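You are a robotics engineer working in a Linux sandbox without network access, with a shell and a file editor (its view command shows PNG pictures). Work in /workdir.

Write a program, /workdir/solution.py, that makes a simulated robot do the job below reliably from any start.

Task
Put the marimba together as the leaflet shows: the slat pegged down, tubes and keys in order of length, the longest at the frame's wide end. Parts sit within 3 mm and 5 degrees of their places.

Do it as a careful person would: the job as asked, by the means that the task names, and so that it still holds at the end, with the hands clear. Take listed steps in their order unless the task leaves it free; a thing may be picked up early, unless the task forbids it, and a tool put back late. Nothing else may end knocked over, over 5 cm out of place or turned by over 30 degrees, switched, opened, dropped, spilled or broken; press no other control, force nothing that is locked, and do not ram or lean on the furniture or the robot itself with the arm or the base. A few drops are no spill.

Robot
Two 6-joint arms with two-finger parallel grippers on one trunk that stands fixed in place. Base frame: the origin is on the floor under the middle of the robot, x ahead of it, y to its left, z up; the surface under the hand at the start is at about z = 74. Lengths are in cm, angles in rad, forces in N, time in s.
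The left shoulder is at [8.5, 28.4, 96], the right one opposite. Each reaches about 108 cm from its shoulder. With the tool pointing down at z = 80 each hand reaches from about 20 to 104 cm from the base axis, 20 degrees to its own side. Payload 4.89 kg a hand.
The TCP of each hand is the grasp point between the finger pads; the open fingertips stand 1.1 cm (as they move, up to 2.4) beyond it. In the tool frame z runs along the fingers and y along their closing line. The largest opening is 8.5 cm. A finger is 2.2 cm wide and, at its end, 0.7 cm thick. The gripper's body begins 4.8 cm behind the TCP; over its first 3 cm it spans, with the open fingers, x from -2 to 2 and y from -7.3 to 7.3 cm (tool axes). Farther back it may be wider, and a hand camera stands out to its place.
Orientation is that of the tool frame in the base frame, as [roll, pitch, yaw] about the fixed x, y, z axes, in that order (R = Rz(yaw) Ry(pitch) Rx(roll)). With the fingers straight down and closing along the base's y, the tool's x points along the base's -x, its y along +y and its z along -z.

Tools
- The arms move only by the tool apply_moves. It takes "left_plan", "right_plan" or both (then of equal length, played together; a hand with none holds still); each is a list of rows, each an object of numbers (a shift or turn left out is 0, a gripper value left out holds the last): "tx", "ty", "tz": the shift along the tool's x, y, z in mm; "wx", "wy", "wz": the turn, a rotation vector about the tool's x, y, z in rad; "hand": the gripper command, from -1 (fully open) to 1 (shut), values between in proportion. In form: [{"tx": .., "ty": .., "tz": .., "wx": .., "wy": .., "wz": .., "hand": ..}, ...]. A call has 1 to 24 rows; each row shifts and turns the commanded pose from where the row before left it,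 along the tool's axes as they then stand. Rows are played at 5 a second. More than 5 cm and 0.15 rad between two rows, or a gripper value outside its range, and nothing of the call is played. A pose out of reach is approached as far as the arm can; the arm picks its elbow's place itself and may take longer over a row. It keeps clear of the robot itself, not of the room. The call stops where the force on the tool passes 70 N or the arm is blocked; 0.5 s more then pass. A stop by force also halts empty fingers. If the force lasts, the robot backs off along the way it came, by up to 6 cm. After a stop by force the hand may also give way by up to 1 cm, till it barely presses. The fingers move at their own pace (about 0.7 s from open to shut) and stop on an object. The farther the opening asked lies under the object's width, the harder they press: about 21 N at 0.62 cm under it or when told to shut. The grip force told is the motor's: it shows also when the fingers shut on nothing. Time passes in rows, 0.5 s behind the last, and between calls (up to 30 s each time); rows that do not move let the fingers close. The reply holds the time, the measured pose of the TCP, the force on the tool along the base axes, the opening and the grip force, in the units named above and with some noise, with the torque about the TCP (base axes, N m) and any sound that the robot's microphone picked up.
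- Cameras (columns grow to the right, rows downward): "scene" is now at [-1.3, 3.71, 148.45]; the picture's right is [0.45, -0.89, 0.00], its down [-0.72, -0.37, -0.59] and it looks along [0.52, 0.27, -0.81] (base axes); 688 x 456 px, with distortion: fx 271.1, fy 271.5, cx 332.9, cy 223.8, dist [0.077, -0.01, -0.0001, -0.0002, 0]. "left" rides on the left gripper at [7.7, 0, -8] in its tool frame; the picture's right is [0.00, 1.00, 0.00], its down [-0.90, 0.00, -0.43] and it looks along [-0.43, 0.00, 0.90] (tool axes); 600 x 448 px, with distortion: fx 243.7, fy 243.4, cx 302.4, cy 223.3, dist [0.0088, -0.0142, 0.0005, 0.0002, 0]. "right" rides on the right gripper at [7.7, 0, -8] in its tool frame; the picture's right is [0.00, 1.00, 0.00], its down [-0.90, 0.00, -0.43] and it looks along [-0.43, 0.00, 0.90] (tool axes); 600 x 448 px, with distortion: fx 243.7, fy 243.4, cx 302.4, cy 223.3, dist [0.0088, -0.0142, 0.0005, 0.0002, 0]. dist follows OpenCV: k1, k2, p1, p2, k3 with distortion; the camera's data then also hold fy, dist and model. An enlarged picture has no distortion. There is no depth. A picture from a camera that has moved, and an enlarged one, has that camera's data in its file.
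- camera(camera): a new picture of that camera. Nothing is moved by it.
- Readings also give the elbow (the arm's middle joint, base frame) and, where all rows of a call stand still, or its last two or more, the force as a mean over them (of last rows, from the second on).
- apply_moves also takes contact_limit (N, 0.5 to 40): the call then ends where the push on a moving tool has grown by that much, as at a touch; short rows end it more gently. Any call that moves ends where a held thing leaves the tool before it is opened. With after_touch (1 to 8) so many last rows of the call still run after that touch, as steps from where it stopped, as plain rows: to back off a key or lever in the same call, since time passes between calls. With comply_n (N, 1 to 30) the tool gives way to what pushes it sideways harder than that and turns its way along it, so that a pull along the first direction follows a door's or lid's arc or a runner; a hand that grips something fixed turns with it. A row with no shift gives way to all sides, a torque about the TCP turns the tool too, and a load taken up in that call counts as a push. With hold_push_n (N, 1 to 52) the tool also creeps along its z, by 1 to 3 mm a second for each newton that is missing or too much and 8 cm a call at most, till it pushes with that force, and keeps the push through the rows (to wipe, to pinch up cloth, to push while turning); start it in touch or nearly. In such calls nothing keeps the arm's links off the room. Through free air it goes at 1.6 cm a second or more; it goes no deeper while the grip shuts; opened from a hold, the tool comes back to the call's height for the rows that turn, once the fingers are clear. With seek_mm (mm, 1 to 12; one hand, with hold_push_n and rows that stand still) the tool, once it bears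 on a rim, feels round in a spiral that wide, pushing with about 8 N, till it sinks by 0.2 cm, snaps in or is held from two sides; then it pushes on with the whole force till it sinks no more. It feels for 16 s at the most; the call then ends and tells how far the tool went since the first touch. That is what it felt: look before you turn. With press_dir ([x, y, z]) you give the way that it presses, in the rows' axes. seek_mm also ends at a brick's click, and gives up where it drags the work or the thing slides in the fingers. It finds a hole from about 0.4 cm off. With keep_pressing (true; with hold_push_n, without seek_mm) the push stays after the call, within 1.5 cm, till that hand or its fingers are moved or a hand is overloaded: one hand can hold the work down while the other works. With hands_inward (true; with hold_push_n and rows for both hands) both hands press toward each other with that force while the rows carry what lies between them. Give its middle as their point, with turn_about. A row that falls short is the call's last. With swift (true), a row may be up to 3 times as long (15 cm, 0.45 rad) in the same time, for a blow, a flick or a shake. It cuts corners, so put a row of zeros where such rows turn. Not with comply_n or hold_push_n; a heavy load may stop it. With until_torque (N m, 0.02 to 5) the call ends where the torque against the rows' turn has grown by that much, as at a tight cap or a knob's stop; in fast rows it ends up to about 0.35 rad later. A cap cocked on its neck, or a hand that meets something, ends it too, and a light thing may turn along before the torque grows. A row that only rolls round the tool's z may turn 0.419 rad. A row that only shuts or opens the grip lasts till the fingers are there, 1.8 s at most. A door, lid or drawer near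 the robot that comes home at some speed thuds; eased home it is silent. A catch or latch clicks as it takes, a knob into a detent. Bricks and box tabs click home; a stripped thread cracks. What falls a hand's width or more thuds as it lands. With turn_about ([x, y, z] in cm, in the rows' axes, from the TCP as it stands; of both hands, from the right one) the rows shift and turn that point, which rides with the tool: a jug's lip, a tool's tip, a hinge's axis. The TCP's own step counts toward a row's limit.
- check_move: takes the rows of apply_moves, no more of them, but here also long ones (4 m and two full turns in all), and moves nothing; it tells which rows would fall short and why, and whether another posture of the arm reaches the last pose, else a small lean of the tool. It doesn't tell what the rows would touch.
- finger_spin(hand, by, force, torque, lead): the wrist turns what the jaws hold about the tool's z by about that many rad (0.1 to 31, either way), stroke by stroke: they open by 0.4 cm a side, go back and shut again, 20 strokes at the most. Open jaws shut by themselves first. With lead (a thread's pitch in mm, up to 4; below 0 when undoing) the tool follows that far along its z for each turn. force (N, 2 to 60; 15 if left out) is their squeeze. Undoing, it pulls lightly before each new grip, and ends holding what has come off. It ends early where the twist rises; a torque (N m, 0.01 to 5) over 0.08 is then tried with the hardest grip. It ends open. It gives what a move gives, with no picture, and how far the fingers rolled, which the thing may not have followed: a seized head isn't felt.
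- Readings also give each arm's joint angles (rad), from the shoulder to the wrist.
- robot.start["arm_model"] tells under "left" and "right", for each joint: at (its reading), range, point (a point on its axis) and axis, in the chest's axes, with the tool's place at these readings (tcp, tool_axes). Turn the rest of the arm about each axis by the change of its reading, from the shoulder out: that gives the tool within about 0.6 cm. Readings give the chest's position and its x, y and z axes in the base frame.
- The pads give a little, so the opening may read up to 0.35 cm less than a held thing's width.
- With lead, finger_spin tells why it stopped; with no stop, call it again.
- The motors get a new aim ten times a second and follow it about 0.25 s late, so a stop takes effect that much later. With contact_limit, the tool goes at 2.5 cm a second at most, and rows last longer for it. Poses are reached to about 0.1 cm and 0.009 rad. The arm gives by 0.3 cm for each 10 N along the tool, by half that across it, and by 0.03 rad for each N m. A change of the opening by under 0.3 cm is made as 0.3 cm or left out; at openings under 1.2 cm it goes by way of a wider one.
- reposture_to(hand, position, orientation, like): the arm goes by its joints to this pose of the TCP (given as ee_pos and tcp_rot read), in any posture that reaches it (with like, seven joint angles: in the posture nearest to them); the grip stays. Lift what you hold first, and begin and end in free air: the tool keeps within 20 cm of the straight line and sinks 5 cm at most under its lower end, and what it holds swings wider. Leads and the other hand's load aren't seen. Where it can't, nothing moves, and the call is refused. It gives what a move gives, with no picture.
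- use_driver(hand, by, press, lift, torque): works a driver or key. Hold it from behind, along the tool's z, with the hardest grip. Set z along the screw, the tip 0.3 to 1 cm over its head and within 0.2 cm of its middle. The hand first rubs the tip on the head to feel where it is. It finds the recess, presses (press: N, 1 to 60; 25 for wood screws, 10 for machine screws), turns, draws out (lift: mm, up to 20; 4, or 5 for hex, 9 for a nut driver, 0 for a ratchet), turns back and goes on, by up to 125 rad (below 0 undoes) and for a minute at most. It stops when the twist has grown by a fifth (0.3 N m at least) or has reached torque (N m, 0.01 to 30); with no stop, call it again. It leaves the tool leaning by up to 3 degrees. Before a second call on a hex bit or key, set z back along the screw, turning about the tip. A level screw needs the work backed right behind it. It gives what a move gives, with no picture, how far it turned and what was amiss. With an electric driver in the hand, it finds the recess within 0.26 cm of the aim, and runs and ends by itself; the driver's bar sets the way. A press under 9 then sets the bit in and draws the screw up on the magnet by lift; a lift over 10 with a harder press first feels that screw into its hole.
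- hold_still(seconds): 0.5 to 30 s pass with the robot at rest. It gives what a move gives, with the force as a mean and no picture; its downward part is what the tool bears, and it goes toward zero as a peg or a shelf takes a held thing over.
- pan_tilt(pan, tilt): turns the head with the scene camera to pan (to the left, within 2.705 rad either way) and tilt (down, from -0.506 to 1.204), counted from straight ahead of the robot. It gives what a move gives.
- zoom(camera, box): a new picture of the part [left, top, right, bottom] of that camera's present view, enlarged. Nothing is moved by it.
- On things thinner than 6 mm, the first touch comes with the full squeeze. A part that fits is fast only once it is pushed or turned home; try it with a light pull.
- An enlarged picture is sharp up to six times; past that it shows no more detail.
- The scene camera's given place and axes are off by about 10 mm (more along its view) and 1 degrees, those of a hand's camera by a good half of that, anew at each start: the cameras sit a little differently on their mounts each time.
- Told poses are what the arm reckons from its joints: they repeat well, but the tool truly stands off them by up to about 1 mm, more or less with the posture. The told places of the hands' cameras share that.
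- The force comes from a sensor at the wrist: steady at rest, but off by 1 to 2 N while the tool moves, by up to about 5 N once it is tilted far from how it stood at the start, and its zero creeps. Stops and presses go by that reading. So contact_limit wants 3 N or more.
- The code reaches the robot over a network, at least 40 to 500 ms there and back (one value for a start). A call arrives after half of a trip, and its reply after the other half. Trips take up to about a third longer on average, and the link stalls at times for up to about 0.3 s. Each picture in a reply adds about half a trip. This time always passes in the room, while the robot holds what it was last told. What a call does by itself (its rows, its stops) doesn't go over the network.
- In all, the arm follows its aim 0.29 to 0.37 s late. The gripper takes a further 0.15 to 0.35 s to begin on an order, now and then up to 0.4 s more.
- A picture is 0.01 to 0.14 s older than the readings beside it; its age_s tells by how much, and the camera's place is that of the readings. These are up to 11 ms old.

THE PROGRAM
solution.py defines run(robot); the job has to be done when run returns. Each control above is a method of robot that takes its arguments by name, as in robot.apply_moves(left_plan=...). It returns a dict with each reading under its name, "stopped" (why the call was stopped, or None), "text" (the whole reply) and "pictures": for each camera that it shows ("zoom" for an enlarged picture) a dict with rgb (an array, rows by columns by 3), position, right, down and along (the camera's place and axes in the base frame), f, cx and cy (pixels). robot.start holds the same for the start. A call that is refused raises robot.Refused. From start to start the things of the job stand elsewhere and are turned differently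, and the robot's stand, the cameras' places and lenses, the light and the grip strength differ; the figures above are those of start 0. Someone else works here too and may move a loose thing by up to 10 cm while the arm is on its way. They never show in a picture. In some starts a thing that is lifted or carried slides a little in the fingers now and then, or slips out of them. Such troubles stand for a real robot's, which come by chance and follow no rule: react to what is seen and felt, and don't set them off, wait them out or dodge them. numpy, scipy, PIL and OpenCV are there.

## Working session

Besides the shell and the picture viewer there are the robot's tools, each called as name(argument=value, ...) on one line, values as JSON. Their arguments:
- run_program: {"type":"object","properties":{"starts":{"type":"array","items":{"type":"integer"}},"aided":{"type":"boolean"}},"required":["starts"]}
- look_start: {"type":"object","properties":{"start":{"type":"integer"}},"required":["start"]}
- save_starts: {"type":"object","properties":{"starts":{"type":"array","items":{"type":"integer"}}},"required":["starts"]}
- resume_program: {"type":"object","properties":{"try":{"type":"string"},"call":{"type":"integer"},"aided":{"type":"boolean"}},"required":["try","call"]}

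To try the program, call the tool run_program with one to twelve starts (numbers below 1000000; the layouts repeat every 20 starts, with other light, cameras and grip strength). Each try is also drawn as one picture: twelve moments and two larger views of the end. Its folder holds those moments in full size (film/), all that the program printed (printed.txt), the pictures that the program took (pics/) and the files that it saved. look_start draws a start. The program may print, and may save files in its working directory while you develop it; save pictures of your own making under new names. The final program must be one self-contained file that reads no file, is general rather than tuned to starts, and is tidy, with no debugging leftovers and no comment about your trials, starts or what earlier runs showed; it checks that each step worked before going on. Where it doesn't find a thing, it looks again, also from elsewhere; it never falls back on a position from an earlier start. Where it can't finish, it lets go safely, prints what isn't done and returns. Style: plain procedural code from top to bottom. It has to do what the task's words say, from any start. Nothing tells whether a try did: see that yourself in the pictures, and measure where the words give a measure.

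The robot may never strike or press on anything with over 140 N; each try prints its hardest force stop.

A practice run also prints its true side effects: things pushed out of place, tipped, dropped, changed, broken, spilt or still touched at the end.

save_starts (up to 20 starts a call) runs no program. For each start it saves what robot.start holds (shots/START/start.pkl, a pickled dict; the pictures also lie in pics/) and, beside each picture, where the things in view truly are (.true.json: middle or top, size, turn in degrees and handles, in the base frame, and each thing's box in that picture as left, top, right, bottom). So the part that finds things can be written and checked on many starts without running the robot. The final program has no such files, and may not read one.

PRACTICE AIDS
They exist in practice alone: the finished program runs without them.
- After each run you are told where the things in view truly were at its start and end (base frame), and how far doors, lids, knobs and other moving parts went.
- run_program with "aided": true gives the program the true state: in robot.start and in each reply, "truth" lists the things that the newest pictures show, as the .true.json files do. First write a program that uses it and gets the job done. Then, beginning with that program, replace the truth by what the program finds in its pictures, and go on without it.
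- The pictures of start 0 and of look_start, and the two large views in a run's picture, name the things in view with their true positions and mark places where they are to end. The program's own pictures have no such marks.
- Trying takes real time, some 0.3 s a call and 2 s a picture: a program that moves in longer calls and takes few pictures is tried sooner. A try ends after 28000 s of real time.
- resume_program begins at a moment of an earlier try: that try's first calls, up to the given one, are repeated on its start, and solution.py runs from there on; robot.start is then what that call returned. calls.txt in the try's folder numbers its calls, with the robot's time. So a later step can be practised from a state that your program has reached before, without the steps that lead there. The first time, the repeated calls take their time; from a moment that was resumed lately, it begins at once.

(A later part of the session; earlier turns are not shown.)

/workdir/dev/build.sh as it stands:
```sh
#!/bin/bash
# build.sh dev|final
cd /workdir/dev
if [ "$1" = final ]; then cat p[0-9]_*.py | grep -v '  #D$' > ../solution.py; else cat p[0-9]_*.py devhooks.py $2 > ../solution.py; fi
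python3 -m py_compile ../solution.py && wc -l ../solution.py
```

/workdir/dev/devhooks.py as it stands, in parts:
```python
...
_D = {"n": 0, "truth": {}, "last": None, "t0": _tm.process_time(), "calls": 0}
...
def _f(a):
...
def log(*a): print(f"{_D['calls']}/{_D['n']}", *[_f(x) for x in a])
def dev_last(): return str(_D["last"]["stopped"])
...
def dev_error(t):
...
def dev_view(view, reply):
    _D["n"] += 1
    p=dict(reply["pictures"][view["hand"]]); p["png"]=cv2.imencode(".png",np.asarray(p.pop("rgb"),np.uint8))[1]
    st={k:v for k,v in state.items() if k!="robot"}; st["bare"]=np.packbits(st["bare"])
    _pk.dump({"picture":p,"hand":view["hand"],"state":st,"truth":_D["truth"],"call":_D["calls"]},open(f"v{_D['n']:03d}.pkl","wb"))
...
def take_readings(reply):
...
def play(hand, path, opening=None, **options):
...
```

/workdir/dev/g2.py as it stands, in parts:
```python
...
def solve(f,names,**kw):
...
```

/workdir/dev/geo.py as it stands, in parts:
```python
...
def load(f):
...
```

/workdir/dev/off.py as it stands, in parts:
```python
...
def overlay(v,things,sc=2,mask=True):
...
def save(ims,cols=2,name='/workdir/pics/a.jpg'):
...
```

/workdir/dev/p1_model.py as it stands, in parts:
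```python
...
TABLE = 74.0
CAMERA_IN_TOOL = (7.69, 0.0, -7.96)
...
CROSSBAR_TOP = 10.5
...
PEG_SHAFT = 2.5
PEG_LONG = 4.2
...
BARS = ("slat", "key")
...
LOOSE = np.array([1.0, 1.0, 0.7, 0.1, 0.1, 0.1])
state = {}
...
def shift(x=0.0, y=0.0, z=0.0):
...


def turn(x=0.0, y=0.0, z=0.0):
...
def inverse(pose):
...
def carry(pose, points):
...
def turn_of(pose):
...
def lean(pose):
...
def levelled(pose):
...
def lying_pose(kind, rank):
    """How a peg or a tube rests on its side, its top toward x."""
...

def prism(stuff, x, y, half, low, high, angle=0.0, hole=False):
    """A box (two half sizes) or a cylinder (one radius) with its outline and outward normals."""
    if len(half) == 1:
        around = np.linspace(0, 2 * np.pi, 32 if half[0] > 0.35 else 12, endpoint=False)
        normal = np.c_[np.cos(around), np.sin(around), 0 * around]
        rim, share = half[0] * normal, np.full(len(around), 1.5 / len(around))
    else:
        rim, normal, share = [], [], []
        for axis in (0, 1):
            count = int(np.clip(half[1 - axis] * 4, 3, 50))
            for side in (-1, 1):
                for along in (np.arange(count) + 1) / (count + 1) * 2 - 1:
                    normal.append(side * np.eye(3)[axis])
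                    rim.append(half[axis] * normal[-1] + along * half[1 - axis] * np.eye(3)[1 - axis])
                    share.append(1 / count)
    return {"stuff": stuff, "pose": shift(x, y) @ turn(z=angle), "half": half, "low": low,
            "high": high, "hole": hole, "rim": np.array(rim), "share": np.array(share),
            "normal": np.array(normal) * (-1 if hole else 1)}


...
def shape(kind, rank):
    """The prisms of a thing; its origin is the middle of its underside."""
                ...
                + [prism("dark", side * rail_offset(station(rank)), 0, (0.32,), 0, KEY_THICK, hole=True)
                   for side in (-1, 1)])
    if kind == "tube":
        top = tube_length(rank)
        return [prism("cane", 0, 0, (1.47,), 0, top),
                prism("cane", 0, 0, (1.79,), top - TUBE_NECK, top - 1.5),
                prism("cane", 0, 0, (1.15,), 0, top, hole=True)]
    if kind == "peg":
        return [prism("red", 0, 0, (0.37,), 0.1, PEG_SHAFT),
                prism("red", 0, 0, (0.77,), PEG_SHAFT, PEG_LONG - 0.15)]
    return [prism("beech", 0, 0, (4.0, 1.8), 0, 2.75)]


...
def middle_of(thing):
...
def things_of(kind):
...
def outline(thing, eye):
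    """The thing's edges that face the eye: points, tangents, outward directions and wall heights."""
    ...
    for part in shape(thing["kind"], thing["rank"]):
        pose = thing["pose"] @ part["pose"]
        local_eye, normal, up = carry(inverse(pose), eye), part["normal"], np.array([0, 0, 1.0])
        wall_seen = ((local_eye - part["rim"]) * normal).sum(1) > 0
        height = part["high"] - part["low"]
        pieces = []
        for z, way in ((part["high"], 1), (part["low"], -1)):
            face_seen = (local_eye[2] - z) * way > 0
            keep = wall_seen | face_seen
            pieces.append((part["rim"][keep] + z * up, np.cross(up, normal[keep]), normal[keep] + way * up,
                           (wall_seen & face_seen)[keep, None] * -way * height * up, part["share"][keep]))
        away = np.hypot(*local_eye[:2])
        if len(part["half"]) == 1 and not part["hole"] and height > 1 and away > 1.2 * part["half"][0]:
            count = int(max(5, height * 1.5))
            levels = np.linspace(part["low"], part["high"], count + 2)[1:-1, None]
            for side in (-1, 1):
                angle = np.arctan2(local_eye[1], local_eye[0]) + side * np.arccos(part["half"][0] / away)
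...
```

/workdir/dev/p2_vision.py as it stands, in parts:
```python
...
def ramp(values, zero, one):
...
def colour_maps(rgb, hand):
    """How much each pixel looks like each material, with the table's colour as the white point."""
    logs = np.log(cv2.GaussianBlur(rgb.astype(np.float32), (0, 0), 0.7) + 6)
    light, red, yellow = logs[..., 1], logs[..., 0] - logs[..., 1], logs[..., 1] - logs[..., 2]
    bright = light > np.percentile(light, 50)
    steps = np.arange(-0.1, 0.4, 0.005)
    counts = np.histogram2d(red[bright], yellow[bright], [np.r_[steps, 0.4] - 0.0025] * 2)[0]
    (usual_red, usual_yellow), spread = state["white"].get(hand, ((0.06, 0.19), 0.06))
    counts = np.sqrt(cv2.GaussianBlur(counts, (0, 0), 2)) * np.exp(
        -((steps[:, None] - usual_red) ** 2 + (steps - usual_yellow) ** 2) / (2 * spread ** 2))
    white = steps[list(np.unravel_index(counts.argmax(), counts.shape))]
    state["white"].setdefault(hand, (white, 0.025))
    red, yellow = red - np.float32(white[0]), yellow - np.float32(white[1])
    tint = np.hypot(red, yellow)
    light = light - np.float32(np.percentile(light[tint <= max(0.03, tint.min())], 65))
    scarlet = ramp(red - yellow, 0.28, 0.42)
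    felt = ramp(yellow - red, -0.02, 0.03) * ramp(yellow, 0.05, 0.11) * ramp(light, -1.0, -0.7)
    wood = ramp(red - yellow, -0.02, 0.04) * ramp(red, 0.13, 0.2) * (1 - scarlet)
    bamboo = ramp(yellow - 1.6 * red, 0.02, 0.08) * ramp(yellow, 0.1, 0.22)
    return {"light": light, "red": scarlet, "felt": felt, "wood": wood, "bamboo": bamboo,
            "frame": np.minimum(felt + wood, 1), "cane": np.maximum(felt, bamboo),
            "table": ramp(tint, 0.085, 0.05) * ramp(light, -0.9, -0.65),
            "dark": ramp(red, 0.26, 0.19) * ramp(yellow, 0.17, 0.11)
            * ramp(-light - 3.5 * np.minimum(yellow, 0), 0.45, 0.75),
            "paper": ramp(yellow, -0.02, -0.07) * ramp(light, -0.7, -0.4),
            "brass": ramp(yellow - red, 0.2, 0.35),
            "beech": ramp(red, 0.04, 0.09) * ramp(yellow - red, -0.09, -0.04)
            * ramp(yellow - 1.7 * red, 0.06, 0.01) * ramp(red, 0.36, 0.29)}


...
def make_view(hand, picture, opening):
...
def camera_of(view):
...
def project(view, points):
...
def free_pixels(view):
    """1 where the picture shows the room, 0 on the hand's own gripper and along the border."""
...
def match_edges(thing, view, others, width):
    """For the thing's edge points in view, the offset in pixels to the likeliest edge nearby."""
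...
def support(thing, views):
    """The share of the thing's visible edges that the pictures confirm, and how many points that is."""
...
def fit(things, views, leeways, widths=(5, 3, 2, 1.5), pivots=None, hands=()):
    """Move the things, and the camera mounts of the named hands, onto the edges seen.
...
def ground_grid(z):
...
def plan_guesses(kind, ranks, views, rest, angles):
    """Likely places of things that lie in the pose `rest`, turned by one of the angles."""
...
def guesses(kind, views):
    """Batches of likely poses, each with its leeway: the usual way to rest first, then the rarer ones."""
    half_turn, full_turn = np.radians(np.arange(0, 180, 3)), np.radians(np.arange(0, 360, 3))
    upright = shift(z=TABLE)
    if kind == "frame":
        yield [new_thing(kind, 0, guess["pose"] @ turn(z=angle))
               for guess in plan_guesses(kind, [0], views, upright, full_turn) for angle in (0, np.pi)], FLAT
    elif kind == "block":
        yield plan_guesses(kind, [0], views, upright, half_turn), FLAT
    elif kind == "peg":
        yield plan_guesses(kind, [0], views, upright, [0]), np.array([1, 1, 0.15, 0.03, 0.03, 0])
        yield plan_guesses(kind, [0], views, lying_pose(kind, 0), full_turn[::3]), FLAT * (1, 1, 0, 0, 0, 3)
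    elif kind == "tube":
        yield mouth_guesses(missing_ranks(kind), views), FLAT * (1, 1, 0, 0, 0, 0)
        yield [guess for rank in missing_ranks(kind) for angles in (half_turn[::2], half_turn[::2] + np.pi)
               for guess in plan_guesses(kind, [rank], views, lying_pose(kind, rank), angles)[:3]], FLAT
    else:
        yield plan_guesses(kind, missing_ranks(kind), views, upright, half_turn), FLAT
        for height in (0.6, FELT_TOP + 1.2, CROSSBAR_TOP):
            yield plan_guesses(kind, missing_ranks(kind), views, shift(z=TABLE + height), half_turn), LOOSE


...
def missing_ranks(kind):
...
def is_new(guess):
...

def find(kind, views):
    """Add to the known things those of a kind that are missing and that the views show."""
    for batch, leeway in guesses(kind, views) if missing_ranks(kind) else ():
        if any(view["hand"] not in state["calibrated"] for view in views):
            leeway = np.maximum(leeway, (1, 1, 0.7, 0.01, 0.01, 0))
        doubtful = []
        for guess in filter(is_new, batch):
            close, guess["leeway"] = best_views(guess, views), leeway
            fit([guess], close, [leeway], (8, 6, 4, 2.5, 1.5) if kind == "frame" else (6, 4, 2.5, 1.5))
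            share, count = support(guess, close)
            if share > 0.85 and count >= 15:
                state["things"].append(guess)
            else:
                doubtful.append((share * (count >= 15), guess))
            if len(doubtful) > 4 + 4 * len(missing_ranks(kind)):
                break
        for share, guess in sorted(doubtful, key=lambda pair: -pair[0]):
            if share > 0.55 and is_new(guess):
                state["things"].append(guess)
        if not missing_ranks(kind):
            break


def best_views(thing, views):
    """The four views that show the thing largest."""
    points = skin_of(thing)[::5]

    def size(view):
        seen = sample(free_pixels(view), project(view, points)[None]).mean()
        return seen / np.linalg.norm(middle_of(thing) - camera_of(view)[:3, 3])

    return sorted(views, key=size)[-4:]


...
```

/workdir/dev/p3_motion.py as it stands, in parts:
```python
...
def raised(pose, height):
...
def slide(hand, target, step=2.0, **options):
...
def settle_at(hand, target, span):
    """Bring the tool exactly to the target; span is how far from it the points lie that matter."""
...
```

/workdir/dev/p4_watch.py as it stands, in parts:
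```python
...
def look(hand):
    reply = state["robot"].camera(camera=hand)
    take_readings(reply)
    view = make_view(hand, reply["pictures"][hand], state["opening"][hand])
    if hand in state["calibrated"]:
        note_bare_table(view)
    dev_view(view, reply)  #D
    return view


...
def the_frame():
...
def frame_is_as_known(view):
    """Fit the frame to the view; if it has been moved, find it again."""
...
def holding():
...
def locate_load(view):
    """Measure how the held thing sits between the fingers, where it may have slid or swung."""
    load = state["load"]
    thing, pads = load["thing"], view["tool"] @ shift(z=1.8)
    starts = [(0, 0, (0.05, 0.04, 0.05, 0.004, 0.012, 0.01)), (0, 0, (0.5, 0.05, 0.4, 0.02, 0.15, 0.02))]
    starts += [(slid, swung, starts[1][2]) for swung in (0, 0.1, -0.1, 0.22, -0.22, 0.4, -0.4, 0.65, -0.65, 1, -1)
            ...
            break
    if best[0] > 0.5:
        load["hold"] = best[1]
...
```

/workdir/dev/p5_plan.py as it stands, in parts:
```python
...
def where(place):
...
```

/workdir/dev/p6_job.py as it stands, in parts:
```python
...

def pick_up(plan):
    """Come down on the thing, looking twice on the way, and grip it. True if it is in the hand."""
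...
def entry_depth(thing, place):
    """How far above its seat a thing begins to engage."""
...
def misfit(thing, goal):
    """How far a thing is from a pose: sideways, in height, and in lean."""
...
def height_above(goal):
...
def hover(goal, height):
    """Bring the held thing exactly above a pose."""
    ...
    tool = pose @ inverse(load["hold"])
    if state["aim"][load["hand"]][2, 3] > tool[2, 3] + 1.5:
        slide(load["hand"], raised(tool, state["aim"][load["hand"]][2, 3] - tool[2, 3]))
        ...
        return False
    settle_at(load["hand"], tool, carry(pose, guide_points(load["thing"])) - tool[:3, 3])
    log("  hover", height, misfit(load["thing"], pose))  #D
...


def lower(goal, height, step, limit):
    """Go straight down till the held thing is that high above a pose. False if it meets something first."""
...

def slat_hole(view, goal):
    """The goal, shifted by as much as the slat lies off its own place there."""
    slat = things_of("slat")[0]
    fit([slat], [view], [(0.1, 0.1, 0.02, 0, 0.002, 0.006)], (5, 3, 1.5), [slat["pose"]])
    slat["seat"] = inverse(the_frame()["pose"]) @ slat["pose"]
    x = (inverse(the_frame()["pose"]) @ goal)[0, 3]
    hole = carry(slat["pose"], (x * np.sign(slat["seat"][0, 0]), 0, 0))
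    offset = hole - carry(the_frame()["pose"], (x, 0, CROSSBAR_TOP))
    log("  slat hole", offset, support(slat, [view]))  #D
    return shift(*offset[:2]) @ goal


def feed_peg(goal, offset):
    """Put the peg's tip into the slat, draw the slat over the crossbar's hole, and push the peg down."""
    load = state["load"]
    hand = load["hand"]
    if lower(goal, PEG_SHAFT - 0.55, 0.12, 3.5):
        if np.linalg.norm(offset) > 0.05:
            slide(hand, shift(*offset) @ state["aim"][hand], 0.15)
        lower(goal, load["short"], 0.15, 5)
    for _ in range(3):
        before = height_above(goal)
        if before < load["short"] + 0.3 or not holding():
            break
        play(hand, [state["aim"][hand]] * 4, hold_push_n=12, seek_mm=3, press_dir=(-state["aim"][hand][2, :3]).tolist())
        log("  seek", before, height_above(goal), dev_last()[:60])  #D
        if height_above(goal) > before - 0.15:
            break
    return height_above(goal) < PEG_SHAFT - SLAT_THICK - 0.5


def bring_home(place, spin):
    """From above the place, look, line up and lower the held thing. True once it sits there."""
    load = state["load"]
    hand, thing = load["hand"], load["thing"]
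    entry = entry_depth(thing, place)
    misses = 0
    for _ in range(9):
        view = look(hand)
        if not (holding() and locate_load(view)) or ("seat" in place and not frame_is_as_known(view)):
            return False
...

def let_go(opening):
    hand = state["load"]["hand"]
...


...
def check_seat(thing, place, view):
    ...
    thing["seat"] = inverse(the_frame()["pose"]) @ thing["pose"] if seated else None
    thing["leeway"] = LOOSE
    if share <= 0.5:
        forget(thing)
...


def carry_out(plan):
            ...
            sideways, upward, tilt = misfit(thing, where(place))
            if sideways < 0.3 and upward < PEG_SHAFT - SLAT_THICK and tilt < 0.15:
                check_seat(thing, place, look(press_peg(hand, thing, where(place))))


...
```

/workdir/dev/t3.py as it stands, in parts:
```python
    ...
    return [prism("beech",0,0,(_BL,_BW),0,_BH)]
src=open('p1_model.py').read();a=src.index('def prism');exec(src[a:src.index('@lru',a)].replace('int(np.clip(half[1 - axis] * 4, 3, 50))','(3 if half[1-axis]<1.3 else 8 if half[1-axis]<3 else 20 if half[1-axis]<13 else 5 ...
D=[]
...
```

run_program(starts=[2], aided=true)

```text
start 2: the program ran to its end; ended at 808 s after 295 calls; force stops 0; side effects: none; picture: runs/008_start2/film.png
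truly, at the start (base frame, cm): marimba frame middle [62.1, 16.3, 81.7], turned -83.0 degrees; tube slat middle [44.7, 15.5, 74.4], turned -94.0 degrees; slat peg middle [55.2, -17.0, 76.1], turned 151.0 degrees; slat peg middle [48.2, -30.6, 76.1], turned 95.0 degrees; longest bamboo tube middle [44.5, -12.9, 79.8], turned -62.0 degrees; longest marimba key middle [65.6, 53.0, 74.5], turned 0.0 degrees; second longest bamboo tube middle [44.6, 57.9, 79.3], turned 4.0 degrees; second longest marimba key middle [52.7, 57.3, 74.5], turned -178.0 degrees; third longest bamboo tube middle [52.3, -9.6, 78.9], turned -44.0 degrees; third longest marimba key middle [81.6, 51.4, 74.5], turned -84.0 degrees; middle bamboo tube middle [41.5, 40.6, 78.4], turned -99.0 degrees; middle marimba key middle [66.8, -20.7, 74.5], turned 5.0 degrees; third shortest bamboo tube middle [42.5, -31.3, 78.0], turned 155.0 degrees; third shortest marimba key middle [60.2, 51.1, 74.5], turned -3.0 degrees; second shortest bamboo tube middle [42.1, 47.4, 77.5], turned -157.0 degrees; second shortest marimba key middle [72.5, -14.8, 74.5], turned -2.0 degrees
truly, at the end (base frame, cm): marimba frame middle [62.0, 16.3, 81.7], turned -83.0 degrees; tube slat middle [62.7, 16.2, 84.9], turned -81.0 degrees; slat peg middle [59.9, 34.5, 84.9], turned -138.0 degrees; slat peg middle [63.6, -2.3, 85.9], turned 102.0 degrees; longest bamboo tube middle [44.5, -12.9, 79.8], turned -62.0 degrees; longest marimba key middle [65.6, 53.0, 74.5], turned 0.0 degrees; second longest bamboo tube middle [44.6, 57.9, 79.3], turned 4.0 degrees; second longest marimba key middle [52.7, 57.3, 74.5], turned -178.0 degrees; third longest bamboo tube middle [52.3, -9.6, 78.9], turned -44.0 degrees; third longest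 marimba key middle [81.6, 51.4, 74.5], turned -84.0 degrees; middle bamboo tube middle [41.5, 40.6, 78.4], turned -99.0 degrees; middle marimba key middle [66.8, -20.7, 74.5], turned 5.0 degrees; third shortest bamboo tube middle [42.5, -31.3, 78.0], turned 155.0 degrees; third shortest marimba key middle [60.2, 51.1, 74.5], turned -3.0 degrees; second shortest bamboo tube middle [42.1, 47.4, 77.5], turned -157.0 degrees; second shortest marimba key middle [72.5, -14.8, 74.5], turned -2.0 degrees
```

```bash
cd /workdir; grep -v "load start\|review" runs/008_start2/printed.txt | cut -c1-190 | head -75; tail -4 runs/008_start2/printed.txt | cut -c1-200
```

```text
3/0 NO READINGS [stopped text taken truth pictures]
5/1 NO READINGS [stopped text taken truth pictures]
7/2 NO READINGS [stopped text taken truth pictures]
9/3 NO READINGS [stopped text taken truth pictures]
11/4 NO READINGS [stopped text taken truth pictures]
13/5 NO READINGS [stopped text taken truth pictures]
15/6 NO READINGS [stopped text taken truth pictures]
19/7 NO READINGS [stopped text taken truth pictures]
21/8 NO READINGS [stopped text taken truth pictures]
23/9 NO READINGS [stopped text taken truth pictures]
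25/10 NO READINGS [stopped text taken truth pictures]
27/11 NO READINGS [stopped text taken truth pictures]
29/12 NO READINGS [stopped text taken truth pictures]
31/13 NO READINGS [stopped text taken truth pictures]
31/14 WORLD f0(62.2,16.2) s0(44.7,15.4) t4(42.4,-31.4) t1(44.6,57.8) t3(41.6,40.6) t0(44.5,-12.9) t5(42.2,47.3) t2(52.3,-9.7) t6(45.8,-23.4) b0(54.0,-23.6) p0(48.1,-30.7) p0(55.2,-17.1) k2(8
31/14 PLAN slat 0 right 3.40 5.70 [name kind rank seat] [44.88 17.77 76.40 1.50 0.00] [2.40 0.00 2.40]
33/14 NO READINGS [stopped text taken truth pictures]
36/15 NO READINGS [stopped text taken truth pictures]
39/16   gripped 4.21 [0.06 -0.02 -0.03] [0.00 0.30 0.20]
42/16 NO READINGS [stopped text taken truth pictures]
42/17   load 0.94 err[0.05 -0.11 -0.09]
42/17   frame 0.93 [0.07 -0.07 -0.04] err[0.14 -0.20 -0.11]
42/17   misfit 0.16 7.19 0.00 [0.08 0.06 7.15]
49/17   hover 0.70 [0.12 0.07 0.01]
50/17 NO READINGS [stopped text taken truth pictures]
50/18   load 0.91 err[0.02 -0.16 -0.01]
50/18   frame 0.88 [-0.04 0.03 -0.04] err[0.10 -0.18 -0.11]
50/18   misfit 0.10 0.81 0.01 [0.01 -0.02 0.72]
56/18   hover 0.70 [0.09 0.13 0.01]
57/18   lower 0.50 0.58 [-0.30 0.70 -0.50] None
58/18   lower 0.50 0.45 [0.00 0.20 -0.50] None
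59/18   lower -0.15 0.06 [-0.10 0.10 0.60] stopped in row 7 (right hand):
60/18 NO READINGS [stopped text taken truth pictures]
60/19   load 0.90 err[0.09 -0.11 -0.04]
60/19   frame 0.87 [-0.01 0.01 -0.02] err[0.09 -0.17 -0.09]
60/19   misfit 0.07 0.09 0.00 [-0.04 0.00 0.08]
63/19 NO READINGS [stopped text taken truth pictures]
63/20   frame 0.82 [0.02 -0.04 -0.02] err[0.11 -0.19 -0.09]
63/20   SEATED slat 0 0.98 0.08 0.08 0.00 err[0.10 -0.14 0.06]
67/20 NO READINGS [stopped text taken truth pictures]
67/21   frame 0.85 [-0.06 0.10 -0.02] err[0.07 -0.11 -0.09]
67/21   SEATED slat 0 0.94 0.09 0.08 0.00 err[0.07 -0.06 0.06]
67/21 PLAN peg 0 left 0.15 3.10 [name kind rank seat] [55.20 -17.13 79.37 -1.05 0.01] [-0.00 0.00 5.32]
69/21 NO READINGS [stopped text taken truth pictures]
72/22 NO READINGS [stopped text taken truth pictures]
75/23   gripped 1.56 [0.11 0.08 0.05] [-0.50 0.30 0.00]
78/23 NO READINGS [stopped text taken truth pictures]
78/24   load 0.73 err[0.01 -0.03 0.03]
78/24   frame 0.87 [0.01 -0.03 0.02] err[0.08 -0.13 -0.06]
78/24   slat hole [0.04 -0.03 0.08] [0.92 311]
78/24   misfit 0.07 8.66 0.00 [-0.06 -0.03 8.66]
82/24   hover 3.20 [0.04 0.09 0.00]
83/24 NO READINGS [stopped text taken truth pictures]
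83/25   load 0.85 err[0.19 0.00 -0.29]
83/25   frame 0.86 [0.00 0.02 0.01] err[0.09 -0.10 -0.06]
83/25   slat hole [0.04 -0.03 0.08] [0.94 248]
83/25   misfit 0.20 2.84 0.04 [0.13 -0.07 2.84]
88/25   hover 3.20 [0.08 0.02 0.00]
89/25   lower 1.95 2.22 [-0.10 -0.10 -0.50] stopped in row 11 (left hand):
90/25   seek 2.22 -0.59 None
93/25 NO READINGS [stopped text taken truth pictures]
93/26   frame 0.90 [-0.21 -0.21 -0.02] err[0.08 -0.12 -0.10]
93/26   SEATED peg 0 0.86 0.07 0.17 0.01 err[0.02 -0.04 -0.23]
93/26 PLAN peg 0 right 0.37 3.10 [name kind rank seat] [48.23 -30.69 79.37 0.26 0.04] [-0.00 0.00 5.32]
96/26 NO READINGS [stopped text taken truth pictures]
99/27 NO READINGS [stopped text taken truth pictures]
102/28   gripped 1.56 [-0.02 0.01 -0.00] [-0.40 0.20 0.40]
105/28 NO READINGS [stopped text taken truth pictures]
105/29   load 0.76 err[0.06 -0.05 0.01]
105/29   frame 0.92 [-0.01 0.02 0.01] err[0.07 -0.11 -0.07]
105/29   slat hole [-0.08 -0.03 0.04] [0.95 297]
105/29   misfit 0.13 8.54 0.01 [0.08 0.15 8.54]
108/29   hover 3.20 [0.03 0.05 0.00]
109/29 NO READINGS [stopped text taken truth pictures]
109/30   load 0.80 err[-0.04 -0.14 -0.20]
Stopped: the peg at the narrow end does not go into its place
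Not done: the peg at the narrow end, tube 1, tube 2, tube 3, tube 4, tube 5, tube 6, tube 7, key 1, key 2, key 3, key 4, key 5, key 6, key 7
295/100 END sim 808.00 cpu 96.09
                                                                                                                                                                                                        
```

```bash
cd /workdir; grep -v "review\|NO READ" runs/008_start2/printed.txt | awk -F/ '$1>=83 && $1<=83 || $1>=109 && $1<=128' | cut -c1-150 | head -50; sed -n '89,90p;113,117p' runs/008_start2/calls.txt | cut -c1-300
cat > dev/vw.py <<'E'
# vw.py run n [n ...] : overlays of saved views (state as before the look; +1 suffix 'n+' uses next state)
exec(open('/workdir/dev/off.py').read())
exec(open('/workdir/dev/devhooks.py').read())
def rundir(r): return glob.glob(f'/workdir/runs/{r}*')[0] if '_' not in str(r) else f'/workdir/runs/{r}'
def getv(r,n,keep=False):
    d=pickle.load(open(f'{rundir(r)}/v{n:03d}.pkl','rb'));st=d['state'];p=d['picture'];p['rgb']=cv2.imdecode(p['png'],1)
    if not keep:
        state.clear();state.update(st);sh=ground_grid(0).shape[:2];state['bare']=np.unpackbits(st['bare'])[:sh[0]*sh[1]].reshape(sh).astype(bool);_D['truth']=d['truth']
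    v=make_view(d['hand'],p,st['opening'][d['hand']]);v['rgb']=p['rgb'];return v
if sys.argv[0].endswith('vw.py'):
    ims=[];crop=sys.argv[2]
    for n in sys.argv[3:]:
        v=getv(sys.argv[1],int(n))
        if crop=='c': ims.append(overlay(v,state['things'],3.5,False)[540:1100,800:1320])
        elif crop=='r': ims.append(v['rgb'][:400])
        elif crop=='z': ims.append(overlay(v,[],3.5,False)[540:1100,800:1320])
        else: ims.append(overlay(v,state['things'],1.25,False)[:500])
    save(ims,min(len(ims),3 if crop in 'cz' else 2))
E
python3 dev/vw.py 008 c 24 25 26 29 30 31
```

```text
83/25     load start 0 0.77 45 [0.09 -0.03 0.02] [0.08 1.08 -0.03]
83/25     load start 1 0.85 48 [-0.10 -0.05 0.45] [0.70 3.11 0.11]
83/25   load 0.85 err[0.19 0.00 -0.29]
83/25   frame 0.86 [0.00 0.02 0.01] err[0.09 -0.10 -0.06]
83/25   slat hole [0.04 -0.03 0.08] [0.94 248]
83/25   misfit 0.20 2.84 0.04 [0.13 -0.07 2.84]
109/30     load start 0 0.73 46 [0.01 0.01 -0.00] [-0.06 0.30 -0.00]
109/30     load start 1 0.65 48 [0.18 0.01 -0.26] [-0.18 5.07 -0.03]
109/30     load start 2 0.48 42 [-0.01 0.01 0.85] [-0.64 -10.47 -0.17]
109/30     load start 3 0.64 48 [0.04 0.02 -0.02] [-0.15 6.61 0.05]
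109/30     load start 4 0.64 48 [0.16 0.01 -0.22] [-0.25 5.34 -0.01]
109/30     load start 5 0.34 52 [0.56 0.00 0.73] [-0.25 0.40 -0.09]
109/30     load start 6 0.65 49 [0.00 0.02 0.05] [-0.36 7.21 -0.02]
109/30     load start 7 0.65 48 [0.19 0.01 -0.27] [-0.29 4.95 0.05]
109/30     load start 8 0.50 44 [-0.30 -0.06 0.33] [0.13 -23.44 0.21]
109/30     load start 9 0.64 48 [0.07 0.02 -0.07] [-0.19 6.24 0.05]
109/30     load start 10 0.80 50 [0.46 -0.01 0.15] [0.24 20.16 -0.05]
109/30   load 0.80 err[-0.04 -0.14 -0.20]
109/30   frame 0.94 [-0.00 -0.01 -0.01] err[0.07 -0.12 -0.08]
109/30   slat hole [-0.08 -0.03 0.05] [0.98 230]
109/30   misfit 0.55 3.10 0.20 [-0.47 -0.01 3.10]
113/30   hover 3.20 [0.04 0.01 0.00]
114/30   lower 1.95 2.39 [-0.40 0.80 1.10] stopped in row 11 (right hand)
115/30   seek 2.39 1.31 stopped in row 4 (right hand): it sank and bears again, or i
116/30   seek 1.31 -0.55 stopped in row 4 (right hand): it sank and bears again, or i
119/31   frame 0.63 [0.02 0.16 -0.00] err[-0.01 -0.16 -0.08]
119/31   NOT SEATED peg 0 0.12 0.20 0.24 0.00 err[0.46 -0.00 -1.28]
121/31   pressed -0.22
124/32   NOT SEATED peg 0 0.19 0.07 0.08 0.00 err[0.58 0.24 -0.96]
127/33 search {'peg'} [58.63 14.83 33 0] [[]]
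127/33 WORLD f0(62.0,16.1) t4(42.4,-31.4) t1(44.6,57.8) t3(41.6,40.6) t0(44.4,-12.9) t5(42.2,47.3) t2(52.2,-9.7) t6(45.8,-23.4) b0(54.0,-23.6) k2(81.7
127/33 PLAN peg 0 right 1.08 3.10 [name kind rank seat] [69.13 -7.56 79.32 1.57 0.20] [0.82 0.00 5.27]
89 223.7 s apply_moves
90 243.0 s apply_moves
113 293.8 s apply_moves
114 296.8 s apply_moves
115 307.5 s apply_moves
116 319.8 s apply_moves
117 321.9 s apply_moves
```

View /workdir/pics/a.jpg

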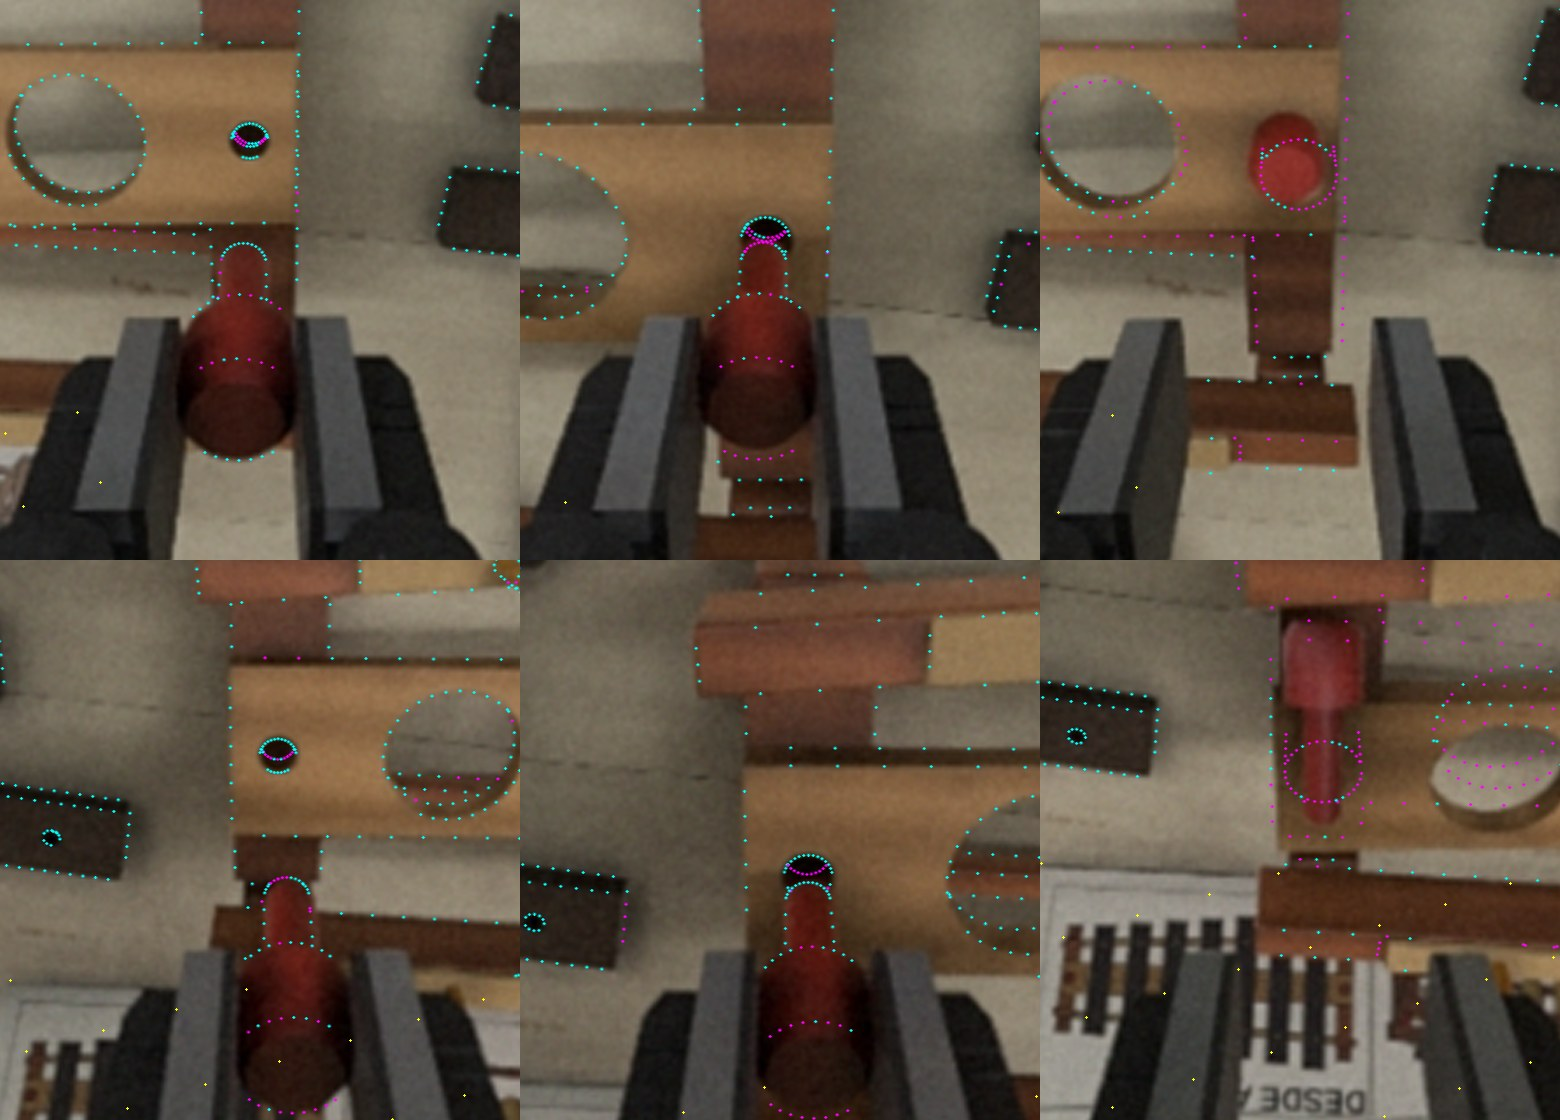

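```bash
cd /workdir/dev; cat > t2.py <<'E'
exec(open('/workdir/dev/vw.py').read())
calls={int(l.split()[0]):float(l.split()[1]) for l in open(rundir('008')+'/calls.txt') if l[0].isdigit()}
for n in list(range(23,32))+list(range(34,70)):
    v=getv('008',n);L=state['load']
    if not L: continue
    q=min([q for q in _D['truth'] if q['name']=='slat peg'],key=lambda q:np.linalg.norm(q['centre']-v['tool'][:3,3]))
    print(n,calls[pickle.load(open(rundir('008')+f'/v{n:03d}.pkl','rb'))['call']],L['hand'],carry(inverse(v['tool']),q['centre']),{k:x for k,x in q.items() if k not in('name','centre','boxes','box')},state['opening'][L['hand']])
    if n>45:break
E
python3 t2.py | cut -c1-260
```

```text
24 202.9 left [0.14 0.07 3.36] {'size': [1.6, 1.6, 4.2], 'yaw': -142.0, 'tilt': 1, 'foot_top_z': [91.4, 95.6]} 1.56
25 212.6 left [0.16 0.03 3.48] {'size': [1.6, 1.6, 4.2], 'yaw': -140.0, 'tilt': 1, 'foot_top_z': [85.8, 90.1]} 1.56
29 279.2 right [-0.01  0.06  3.25] {'size': [1.6, 1.6, 4.2], 'yaw': 87.0, 'tilt': 1, 'foot_top_z': [91.3, 95.5]} 1.56
30 286.9 right [-0.07  0.14  3.23] {'size': [1.6, 1.6, 4.2], 'yaw': 87.0, 'tilt': 1, 'foot_top_z': [86.0, 90.2]} 1.56
```

```bash
cd /workdir/dev; python3 - <<'E'
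s=open('p1_model.py').read()
s=s.replace('angle=0.0, hole=False):','angle=0.0, hole=False, rounded=False):').replace('"high": high, "hole": hole, "rim"','"high": high, "hole": hole, "rounded": rounded, "rim"')
s=s.replace('keep = wall_seen | face_seen','keep = wall_seen ^ face_seen if part["rounded"] else wall_seen | face_seen')
a=s.index('        return [prism("red"');b=s.index('    return [prism("beech", 0, 0, (4.0')
s=s[:a]+'''        return [prism("red", 0, 0, (0.37,), 0.15, PEG_SHAFT, rounded=True),
                prism("red", 0, 0, (0.78,), PEG_SHAFT + 0.15, PEG_LONG - 0.25, rounded=True),
                prism("red", 0, 0, (0.58,), PEG_LONG - 0.9, PEG_LONG)]
'''+s[b:]
open('p1_model.py','w').write(s)
E
cat > t2.py <<'E'
exec(open('/workdir/dev/vw.py').read())
from scipy.optimize import minimize
D=[]
for n in(22,23,24,27,28,29,30):
    v=getv('008',n);t=state['load']['thing'] if state['load'] else min(things_of('peg'),key=lambda t:np.linalg.norm((t['pose']-v['tool'])[:3,3]))
    if not state['load']: t['pose']=levelled(t['pose'])
    if n==30: t['pose']=v['tool']@H
    if n==29: H=state['load']['hold']
    free_pixels(v);D.append((dict(state),v,t,t['pose'].copy()))
old=shape;x=np.array([.37,.15,.78,2.65,3.95,.58,4.2])
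def shape(k,r): return old(k,r) if k!='peg' else [prism("red",0,0,(x[0],),x[1],2.7,rounded=True),prism("red",0,0,(x[2],),x[3],x[4],rounded=True),prism("red",0,0,(x[5],),x[6]-.9,x[6])]
for w in(3,2,2,1.5):
    n=len(x);m=n+3*len(D);A=np.diag(1/np.r_[[.15]*n,np.tile([.3,.3,.06],len(D))]**2);b=np.zeros(m)
    for i,(st,v,t,p0) in enumerate(D):
        state.clear();state.update(st);eye=camera_of(v)[:3,3];e=match_edges(t,v,[],w);o=outline(t,eye);idx=cKDTree(np.c_[o['point'],o['out']]).query(np.c_[e['point'],e['out']])[1]
        pull=100*((project(v,e['point'][:,None]+.01*np.eye(3))-e['pixel'][:,None])*e['normal'][:,None]).sum(2);J=np.zeros((len(pull),m));J[:,n+3*i:n+3*i+3]=pull
        for j in range(n):
            x[j]+=1e-6;J[:,j]=((outline(t,eye)['point']-o['point'])[idx]*pull).sum(1)/1e-6;x[j]-=1e-6
        W=4*e['trust']/(1+(e['offset']/(.5*w))**2);A+=(J.T*W)@J;b+=J.T@(W*e['offset']);b[n+3*i+2]-=(t['pose']-p0)[2,3]/.06**2
    d=np.linalg.solve(A,b);x+=d[:n]
    for i,(st,v,t,p0) in enumerate(D): t['pose']=shift(*d[n+3*i:n+3*i+3])@t['pose']
    print(x.round(3).tolist())
ims=[]
for st,v,t,p0 in D:
    state.clear();state.update(st);print(_f([support(t,[v]),(t['pose']-p0)[:3,3]]));c=(project(v,middle_of(t))*5).astype(int);ims.append(overlay(v,[t],5,False)[c[1]-170:c[1]+230,c[0]-110:c[0]+110])
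save(ims,7)
E
python3 t2.py
```

```text
[0.368, 0.225, 0.77, 2.645, 3.979, 0.596, 4.254]
[0.368, 0.263, 0.77, 2.671, 3.982, 0.596, 4.277]
[0.369, 0.284, 0.77, 2.687, 3.988, 0.595, 4.289]
[0.369, 0.301, 0.77, 2.7, 3.99, 0.593, 4.298]
[[0.85 84] [-0.11 0.03 0.01]]
[[0.89 90] [-0.04 0.05 0.04]]
[[0.84 52] [-0.10 -0.01 0.09]]
[[0.95 85] [0.13 -0.03 -0.03]]
[[0.92 89] [-0.08 -0.05 -0.01]]
[[0.83 55] [-0.05 0.01 -0.05]]
[[0.82 54] [-0.06 -0.00 -0.04]]
```

View /workdir/pics/a.jpg

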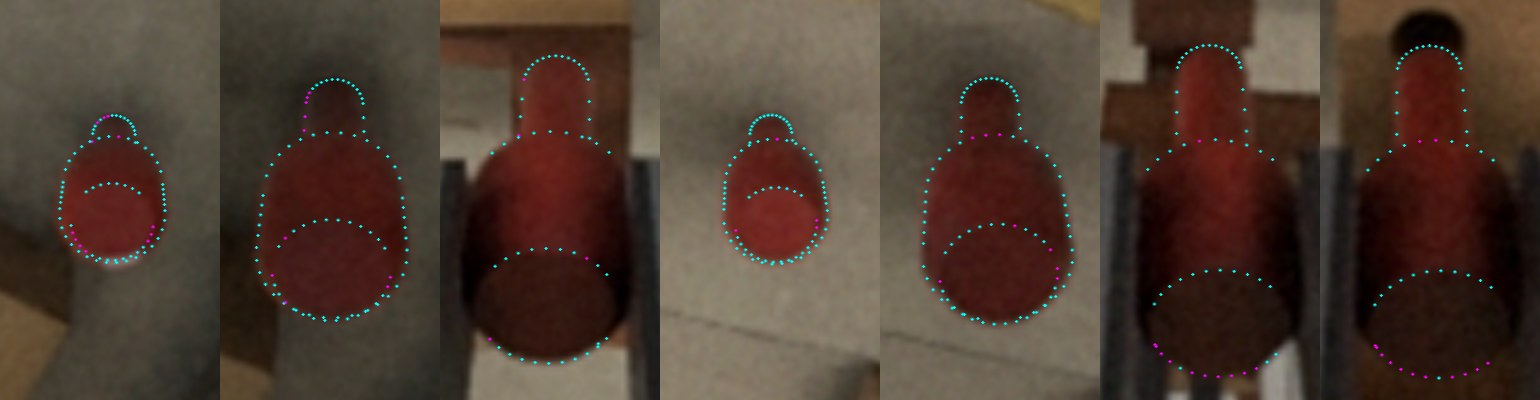

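```bash
cd /workdir/dev; cat > ed.py <<'E'
def ed(f,*pairs):
    s=open(f).read()
    for a,b in zip(pairs[::2],pairs[1::2]):
        if isinstance(a,tuple):
            i=s.index(a[0]);j=s.index(a[1],i);s=s[:i]+b+s[j:]
        else:
            assert s.count(a)==1,(s.count(a),a)
            s=s.replace(a,b)
    open(f,'w').write(s)
E
python3 - <<'E'
from ed import ed
ed('p1_model.py',('        return [prism("red"','    return [prism("beech", 0, 0, (4.0'),'''        return [prism("paint", 0, 0, (0.37,), 0.2, PEG_SHAFT + 0.15, rounded=True),
                prism("paint", 0, 0, (0.77,), PEG_SHAFT + 0.1, PEG_LONG - 0.3, rounded=True),
                prism("paint", 0, 0, (0.6,), PEG_LONG - 0.9, PEG_LONG)]
''')
ed('p2_vision.py','''            "paper": ramp''','''            "paint": np.maximum(scarlet, 0.6 * ramp(red - yellow, 0.1, 0.2)),
            "paper": ramp''',
('def find(kind','def best_views'),'''def find(kind, views):
    """Add to the known things those of a kind that are missing and that the views show."""
    def accept(least):
        for share, guess in sorted(rated, key=lambda pair: -pair[0]):
            if share > least and is_new(guess):
                state["things"].append(guess)
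                log("  found", kind, guess["rank"], share, middle_of(guess), lean(guess["pose"]), dev_error(guess))  #D

    rated = []
    for batch, leeway in guesses(kind, views) if missing_ranks(kind) else ():
        if any(view["hand"] not in state["calibrated"] for view in views):
            leeway = np.maximum(leeway, (1, 1, 0.7, 0.01, 0.01, 0))
        for _, guess in zip(range(5 + 5 * len(missing_ranks(kind))), filter(is_new, batch)):
            close, guess["leeway"] = best_views(guess, views), leeway
            fit([guess], close, [leeway], (8, 6, 4, 2.5, 1.5))
            share, count = support(guess, close)
            rated.append((share * (count >= 25), guess))
            accept(0.88)
        accept(0.78)
        if not missing_ranks(kind):
            break
    accept(0.6)


''',
'''FLAT * (1, 1, 0, 0, 0, 3)
''','''FLAT * (1, 1, 0, 0, 0, 3)
        for rest, angles in ((shift(z=TABLE - 1), [0]), (lying_pose(kind, 0), full_turn[::3])):
            yield plan_guesses(kind, [0], views, raised(rest, CROSSBAR_TOP + 0.4), angles), LOOSE
''')
ed('p4_watch.py','''    take_readings(reply)
''','',
('    starts = [(0, 0, (0.05','    if best[0] > 0.5:'),'''    firm, sliding, free = ((0.05, 0.04, 0.04, 0.004, 0.012, 0.01), (0.2, 0.04, 0.4, 0.004, 0.012, 0.01),
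                           (0.4, 0.05, 0.3, 0.02, 0.15, 0.02))
    starts = [(0, 0, firm), (0, 0, sliding)] + [
        (slid, swung, free) for swung in (0, 0.1, -0.1, 0.22, -0.22, 0.4, -0.4, 0.65, -0.65, 1, -1)
        for slid in (0, 0.7, -0.7)]
    best = (0, None)
    for index, (slid, swung, leeway) in enumerate(starts):
        thing["pose"] = pads @ shift(x=slid) @ turn(y=swung) @ inverse(pads) @ view["tool"] @ load["hold"]
        fit([thing], [view], [leeway], (12, 8, 5, 3, 1.5) if index else (4, 2, 1.5), [pads])
        share, count = support(thing, [view])
        log("    load start", index, share, count, (inverse(view["tool"]) @ thing["pose"] - load["hold"])[:3, 3], turn_of(inverse(view["tool"]) @ thing["pose"] @ inverse(load["hold"])) * 100)  #D
        if count >= 20 and share > best[0] + (0.03, 0.05, 0.1)[min(index, 3) - 1]:
            best = share, inverse(view["tool"]) @ thing["pose"]
        if index >= 2 and best[0] > 0.72:
            break
''')
ed('p6_job.py',('def slat_hole','def let_go'),'''def slat_hole(view, goal):
    """The goal, shifted by as much as the slat lies off its own place there."""
    slat = things_of("slat")[0]
    for widths in ((5, 3, 1.5), (24, 16, 10, 5, 3, 1.5)):
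        fit([slat], [view], [(0.3, 0.3, 0.02, 0, 0.001, 0.015)], widths, [slat["pose"]])
        if support(slat, [view])[0] > 0.6:
            break
    slat["seat"] = inverse(the_frame()["pose"]) @ slat["pose"]
    x = (inverse(the_frame()["pose"]) @ goal)[0, 3]
    hole = carry(slat["pose"], (x * np.sign(slat["seat"][0, 0]), 0, 0))
    offset = hole - carry(the_frame()["pose"], (x, 0, CROSSBAR_TOP))
    log("  slat hole", offset, support(slat, [view]))  #D
    return shift(*offset[:2]) @ goal


def learn_from_touch(goal, height):
    """A touch tells how high the held thing is; the picture leaves that open along the line of sight."""
    load = state["load"]
    tool, error = state["tool"][load["hand"]], height - height_above(goal)
    sight = load["thing"]["pose"][:3, 3] - carry(tool, CAMERA_IN_TOOL)
    if 0.1 < abs(error) < 0.5:
        load["thing"]["pose"] = shift(*sight * 0.8 * error / sight[2]) @ load["thing"]["pose"]
        load["hold"] = inverse(tool) @ load["thing"]["pose"]


def feed_peg(goal, offset):
    """Put the peg's tip into the slat, draw the slat over the crossbar's hole, and push the peg down."""
    load = state["load"]
    hand = load["hand"]
    if not lower(goal, PEG_SHAFT - 0.55, 0.1, 3) and height_above(goal) > PEG_SHAFT - 0.45:
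        learn_from_touch(goal, PEG_SHAFT)
        return False
    if np.linalg.norm(offset) > 0.05:
        slide(hand, shift(*offset) @ state["aim"][hand], 0.15)
    if not lower(goal, load["short"] - 0.1, 0.12, 4) and holding() and height_above(goal) > PEG_SHAFT - 1.2:
        play(hand, [state["aim"][hand]] * 4, hold_push_n=9, seek_mm=2, press_dir=(-state["aim"][hand][2, :3]).tolist())
        log("  seek", height_above(goal), dev_last()[:60])  #D
    return height_above(goal) < PEG_SHAFT - 1.2


def feed(goal, entry):
    """Lower the slat, a tube or a key onto its seat. False if it meets something on the way."""
    if entry and not lower(goal, entry - 0.8, 0.1, 3):
        if state["load"]["thing"]["kind"] == "tube":
            learn_from_touch(goal, entry)
        return False
    if lower(goal, 0.5, 0.45 if entry > 2 else 0.2, 6):
        lower(goal, -0.15, 0.1, 3)
    return height_above(goal) < 0.8


def bring_home(place, spin):
    """From above the place, look, line up and lower the held thing. True once it sits there."""
    load = state["load"]
    hand, thing = load["hand"], load["thing"]
    kind, entry = thing["kind"], entry_depth(thing, place)
    tries = 0
    for _ in range(len(NUDGES)):
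        view = look(hand)
        if not (holding() and locate_load(view)) or ("seat" in place and not frame_is_as_known(view)):
            return False
        goal = where(place) @ spin
        mouth = slat_hole(view, goal) if "seat" in place and kind not in BARS else goal
        sideways, upward, tilt = misfit(thing, goal)
        log("  misfit", sideways, upward, tilt, (inverse(mouth) @ thing["pose"])[:3, 3])  #D
        if upward < 0.3 and sideways < (0.07 + 0.03 * tries if kind == "slat" else 0.28):
            return True
        high = height_above(goal) > entry + 3 and "seat" in place
        if not hover(mouth @ shift(*NUDGES[tries * (kind != "slat")]), entry + 0.7):
            return False
        if high:
            continue
        if "spot" in place:
            lower(goal, -0.3, 0.1, 3)
            return True
        down = feed_peg(goal, (goal - mouth)[:3, 3]) if kind == "peg" else feed(goal, entry)
        tries += 1
        if down and kind not in BARS:
            return True
        if not down:
            slide(hand, raised(state["aim"][hand], entry + 0.8 - height_above(goal)), 0.8)
    return False


''','''def pick_up(plan):''','''NUDGES = ((0, 0), (0, 0), (0.15, 0), (-0.15, 0), (0, 0.15), (0, -0.15), (0.3, 0), (-0.3, 0), (0, 0))


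def pick_up(plan):''','''            if sideways < 0.3 and upward < PEG_SHAFT''','''            if thing["seen"] and sideways < 0.3 and upward < PEG_SHAFT''',
'''    thing["leeway"] = LOOSE
    if share <= 0.5:''','''    thing["leeway"], thing["seen"] = LOOSE, share > 0.5
    if share <= 0.5:''',
('''    if state["aim"][load["hand"]][2, 3] > tool''','''    settle_at(load'''),'''    aim = state["aim"][load["hand"]]
    drop = aim[2, 3] - tool[2, 3]
    if drop > 1:
        stopped = slide(load["hand"], raised(tool, drop)) or slide(load["hand"], tool, 0.5, contact_limit=6)
    else:
        stopped = (drop < -0.3 and slide(load["hand"], raised(aim, -drop), 0.8)) or slide(load["hand"], tool, 1.0)
    if stopped:
        return False
''')
ed('devhooks.py','''    _D["n"] += 1
''','''    _D["n"] += 1; _D["calls"] += 1
    if reply.get("truth"): _D["truth"] = reply["truth"]
''')
E
cat > lg.sh <<'E'
#!/bin/bash
# lg.sh run from to [extra exclude]
grep -v "load start\|review\|  found${4:+\|$4}" /workdir/runs/$1*/printed.txt | awk -F/ -v a=$2 -v b=$3 '$1+0>=a && $1+0<=b' | sed 's/   / /; s/stopped in row/row/; s/\([ [-]\)0\./\1./g' | cut -c1-170
E
chmod +x lg.sh; ./build.sh dev
```

```text
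1683 ../solution.py
```

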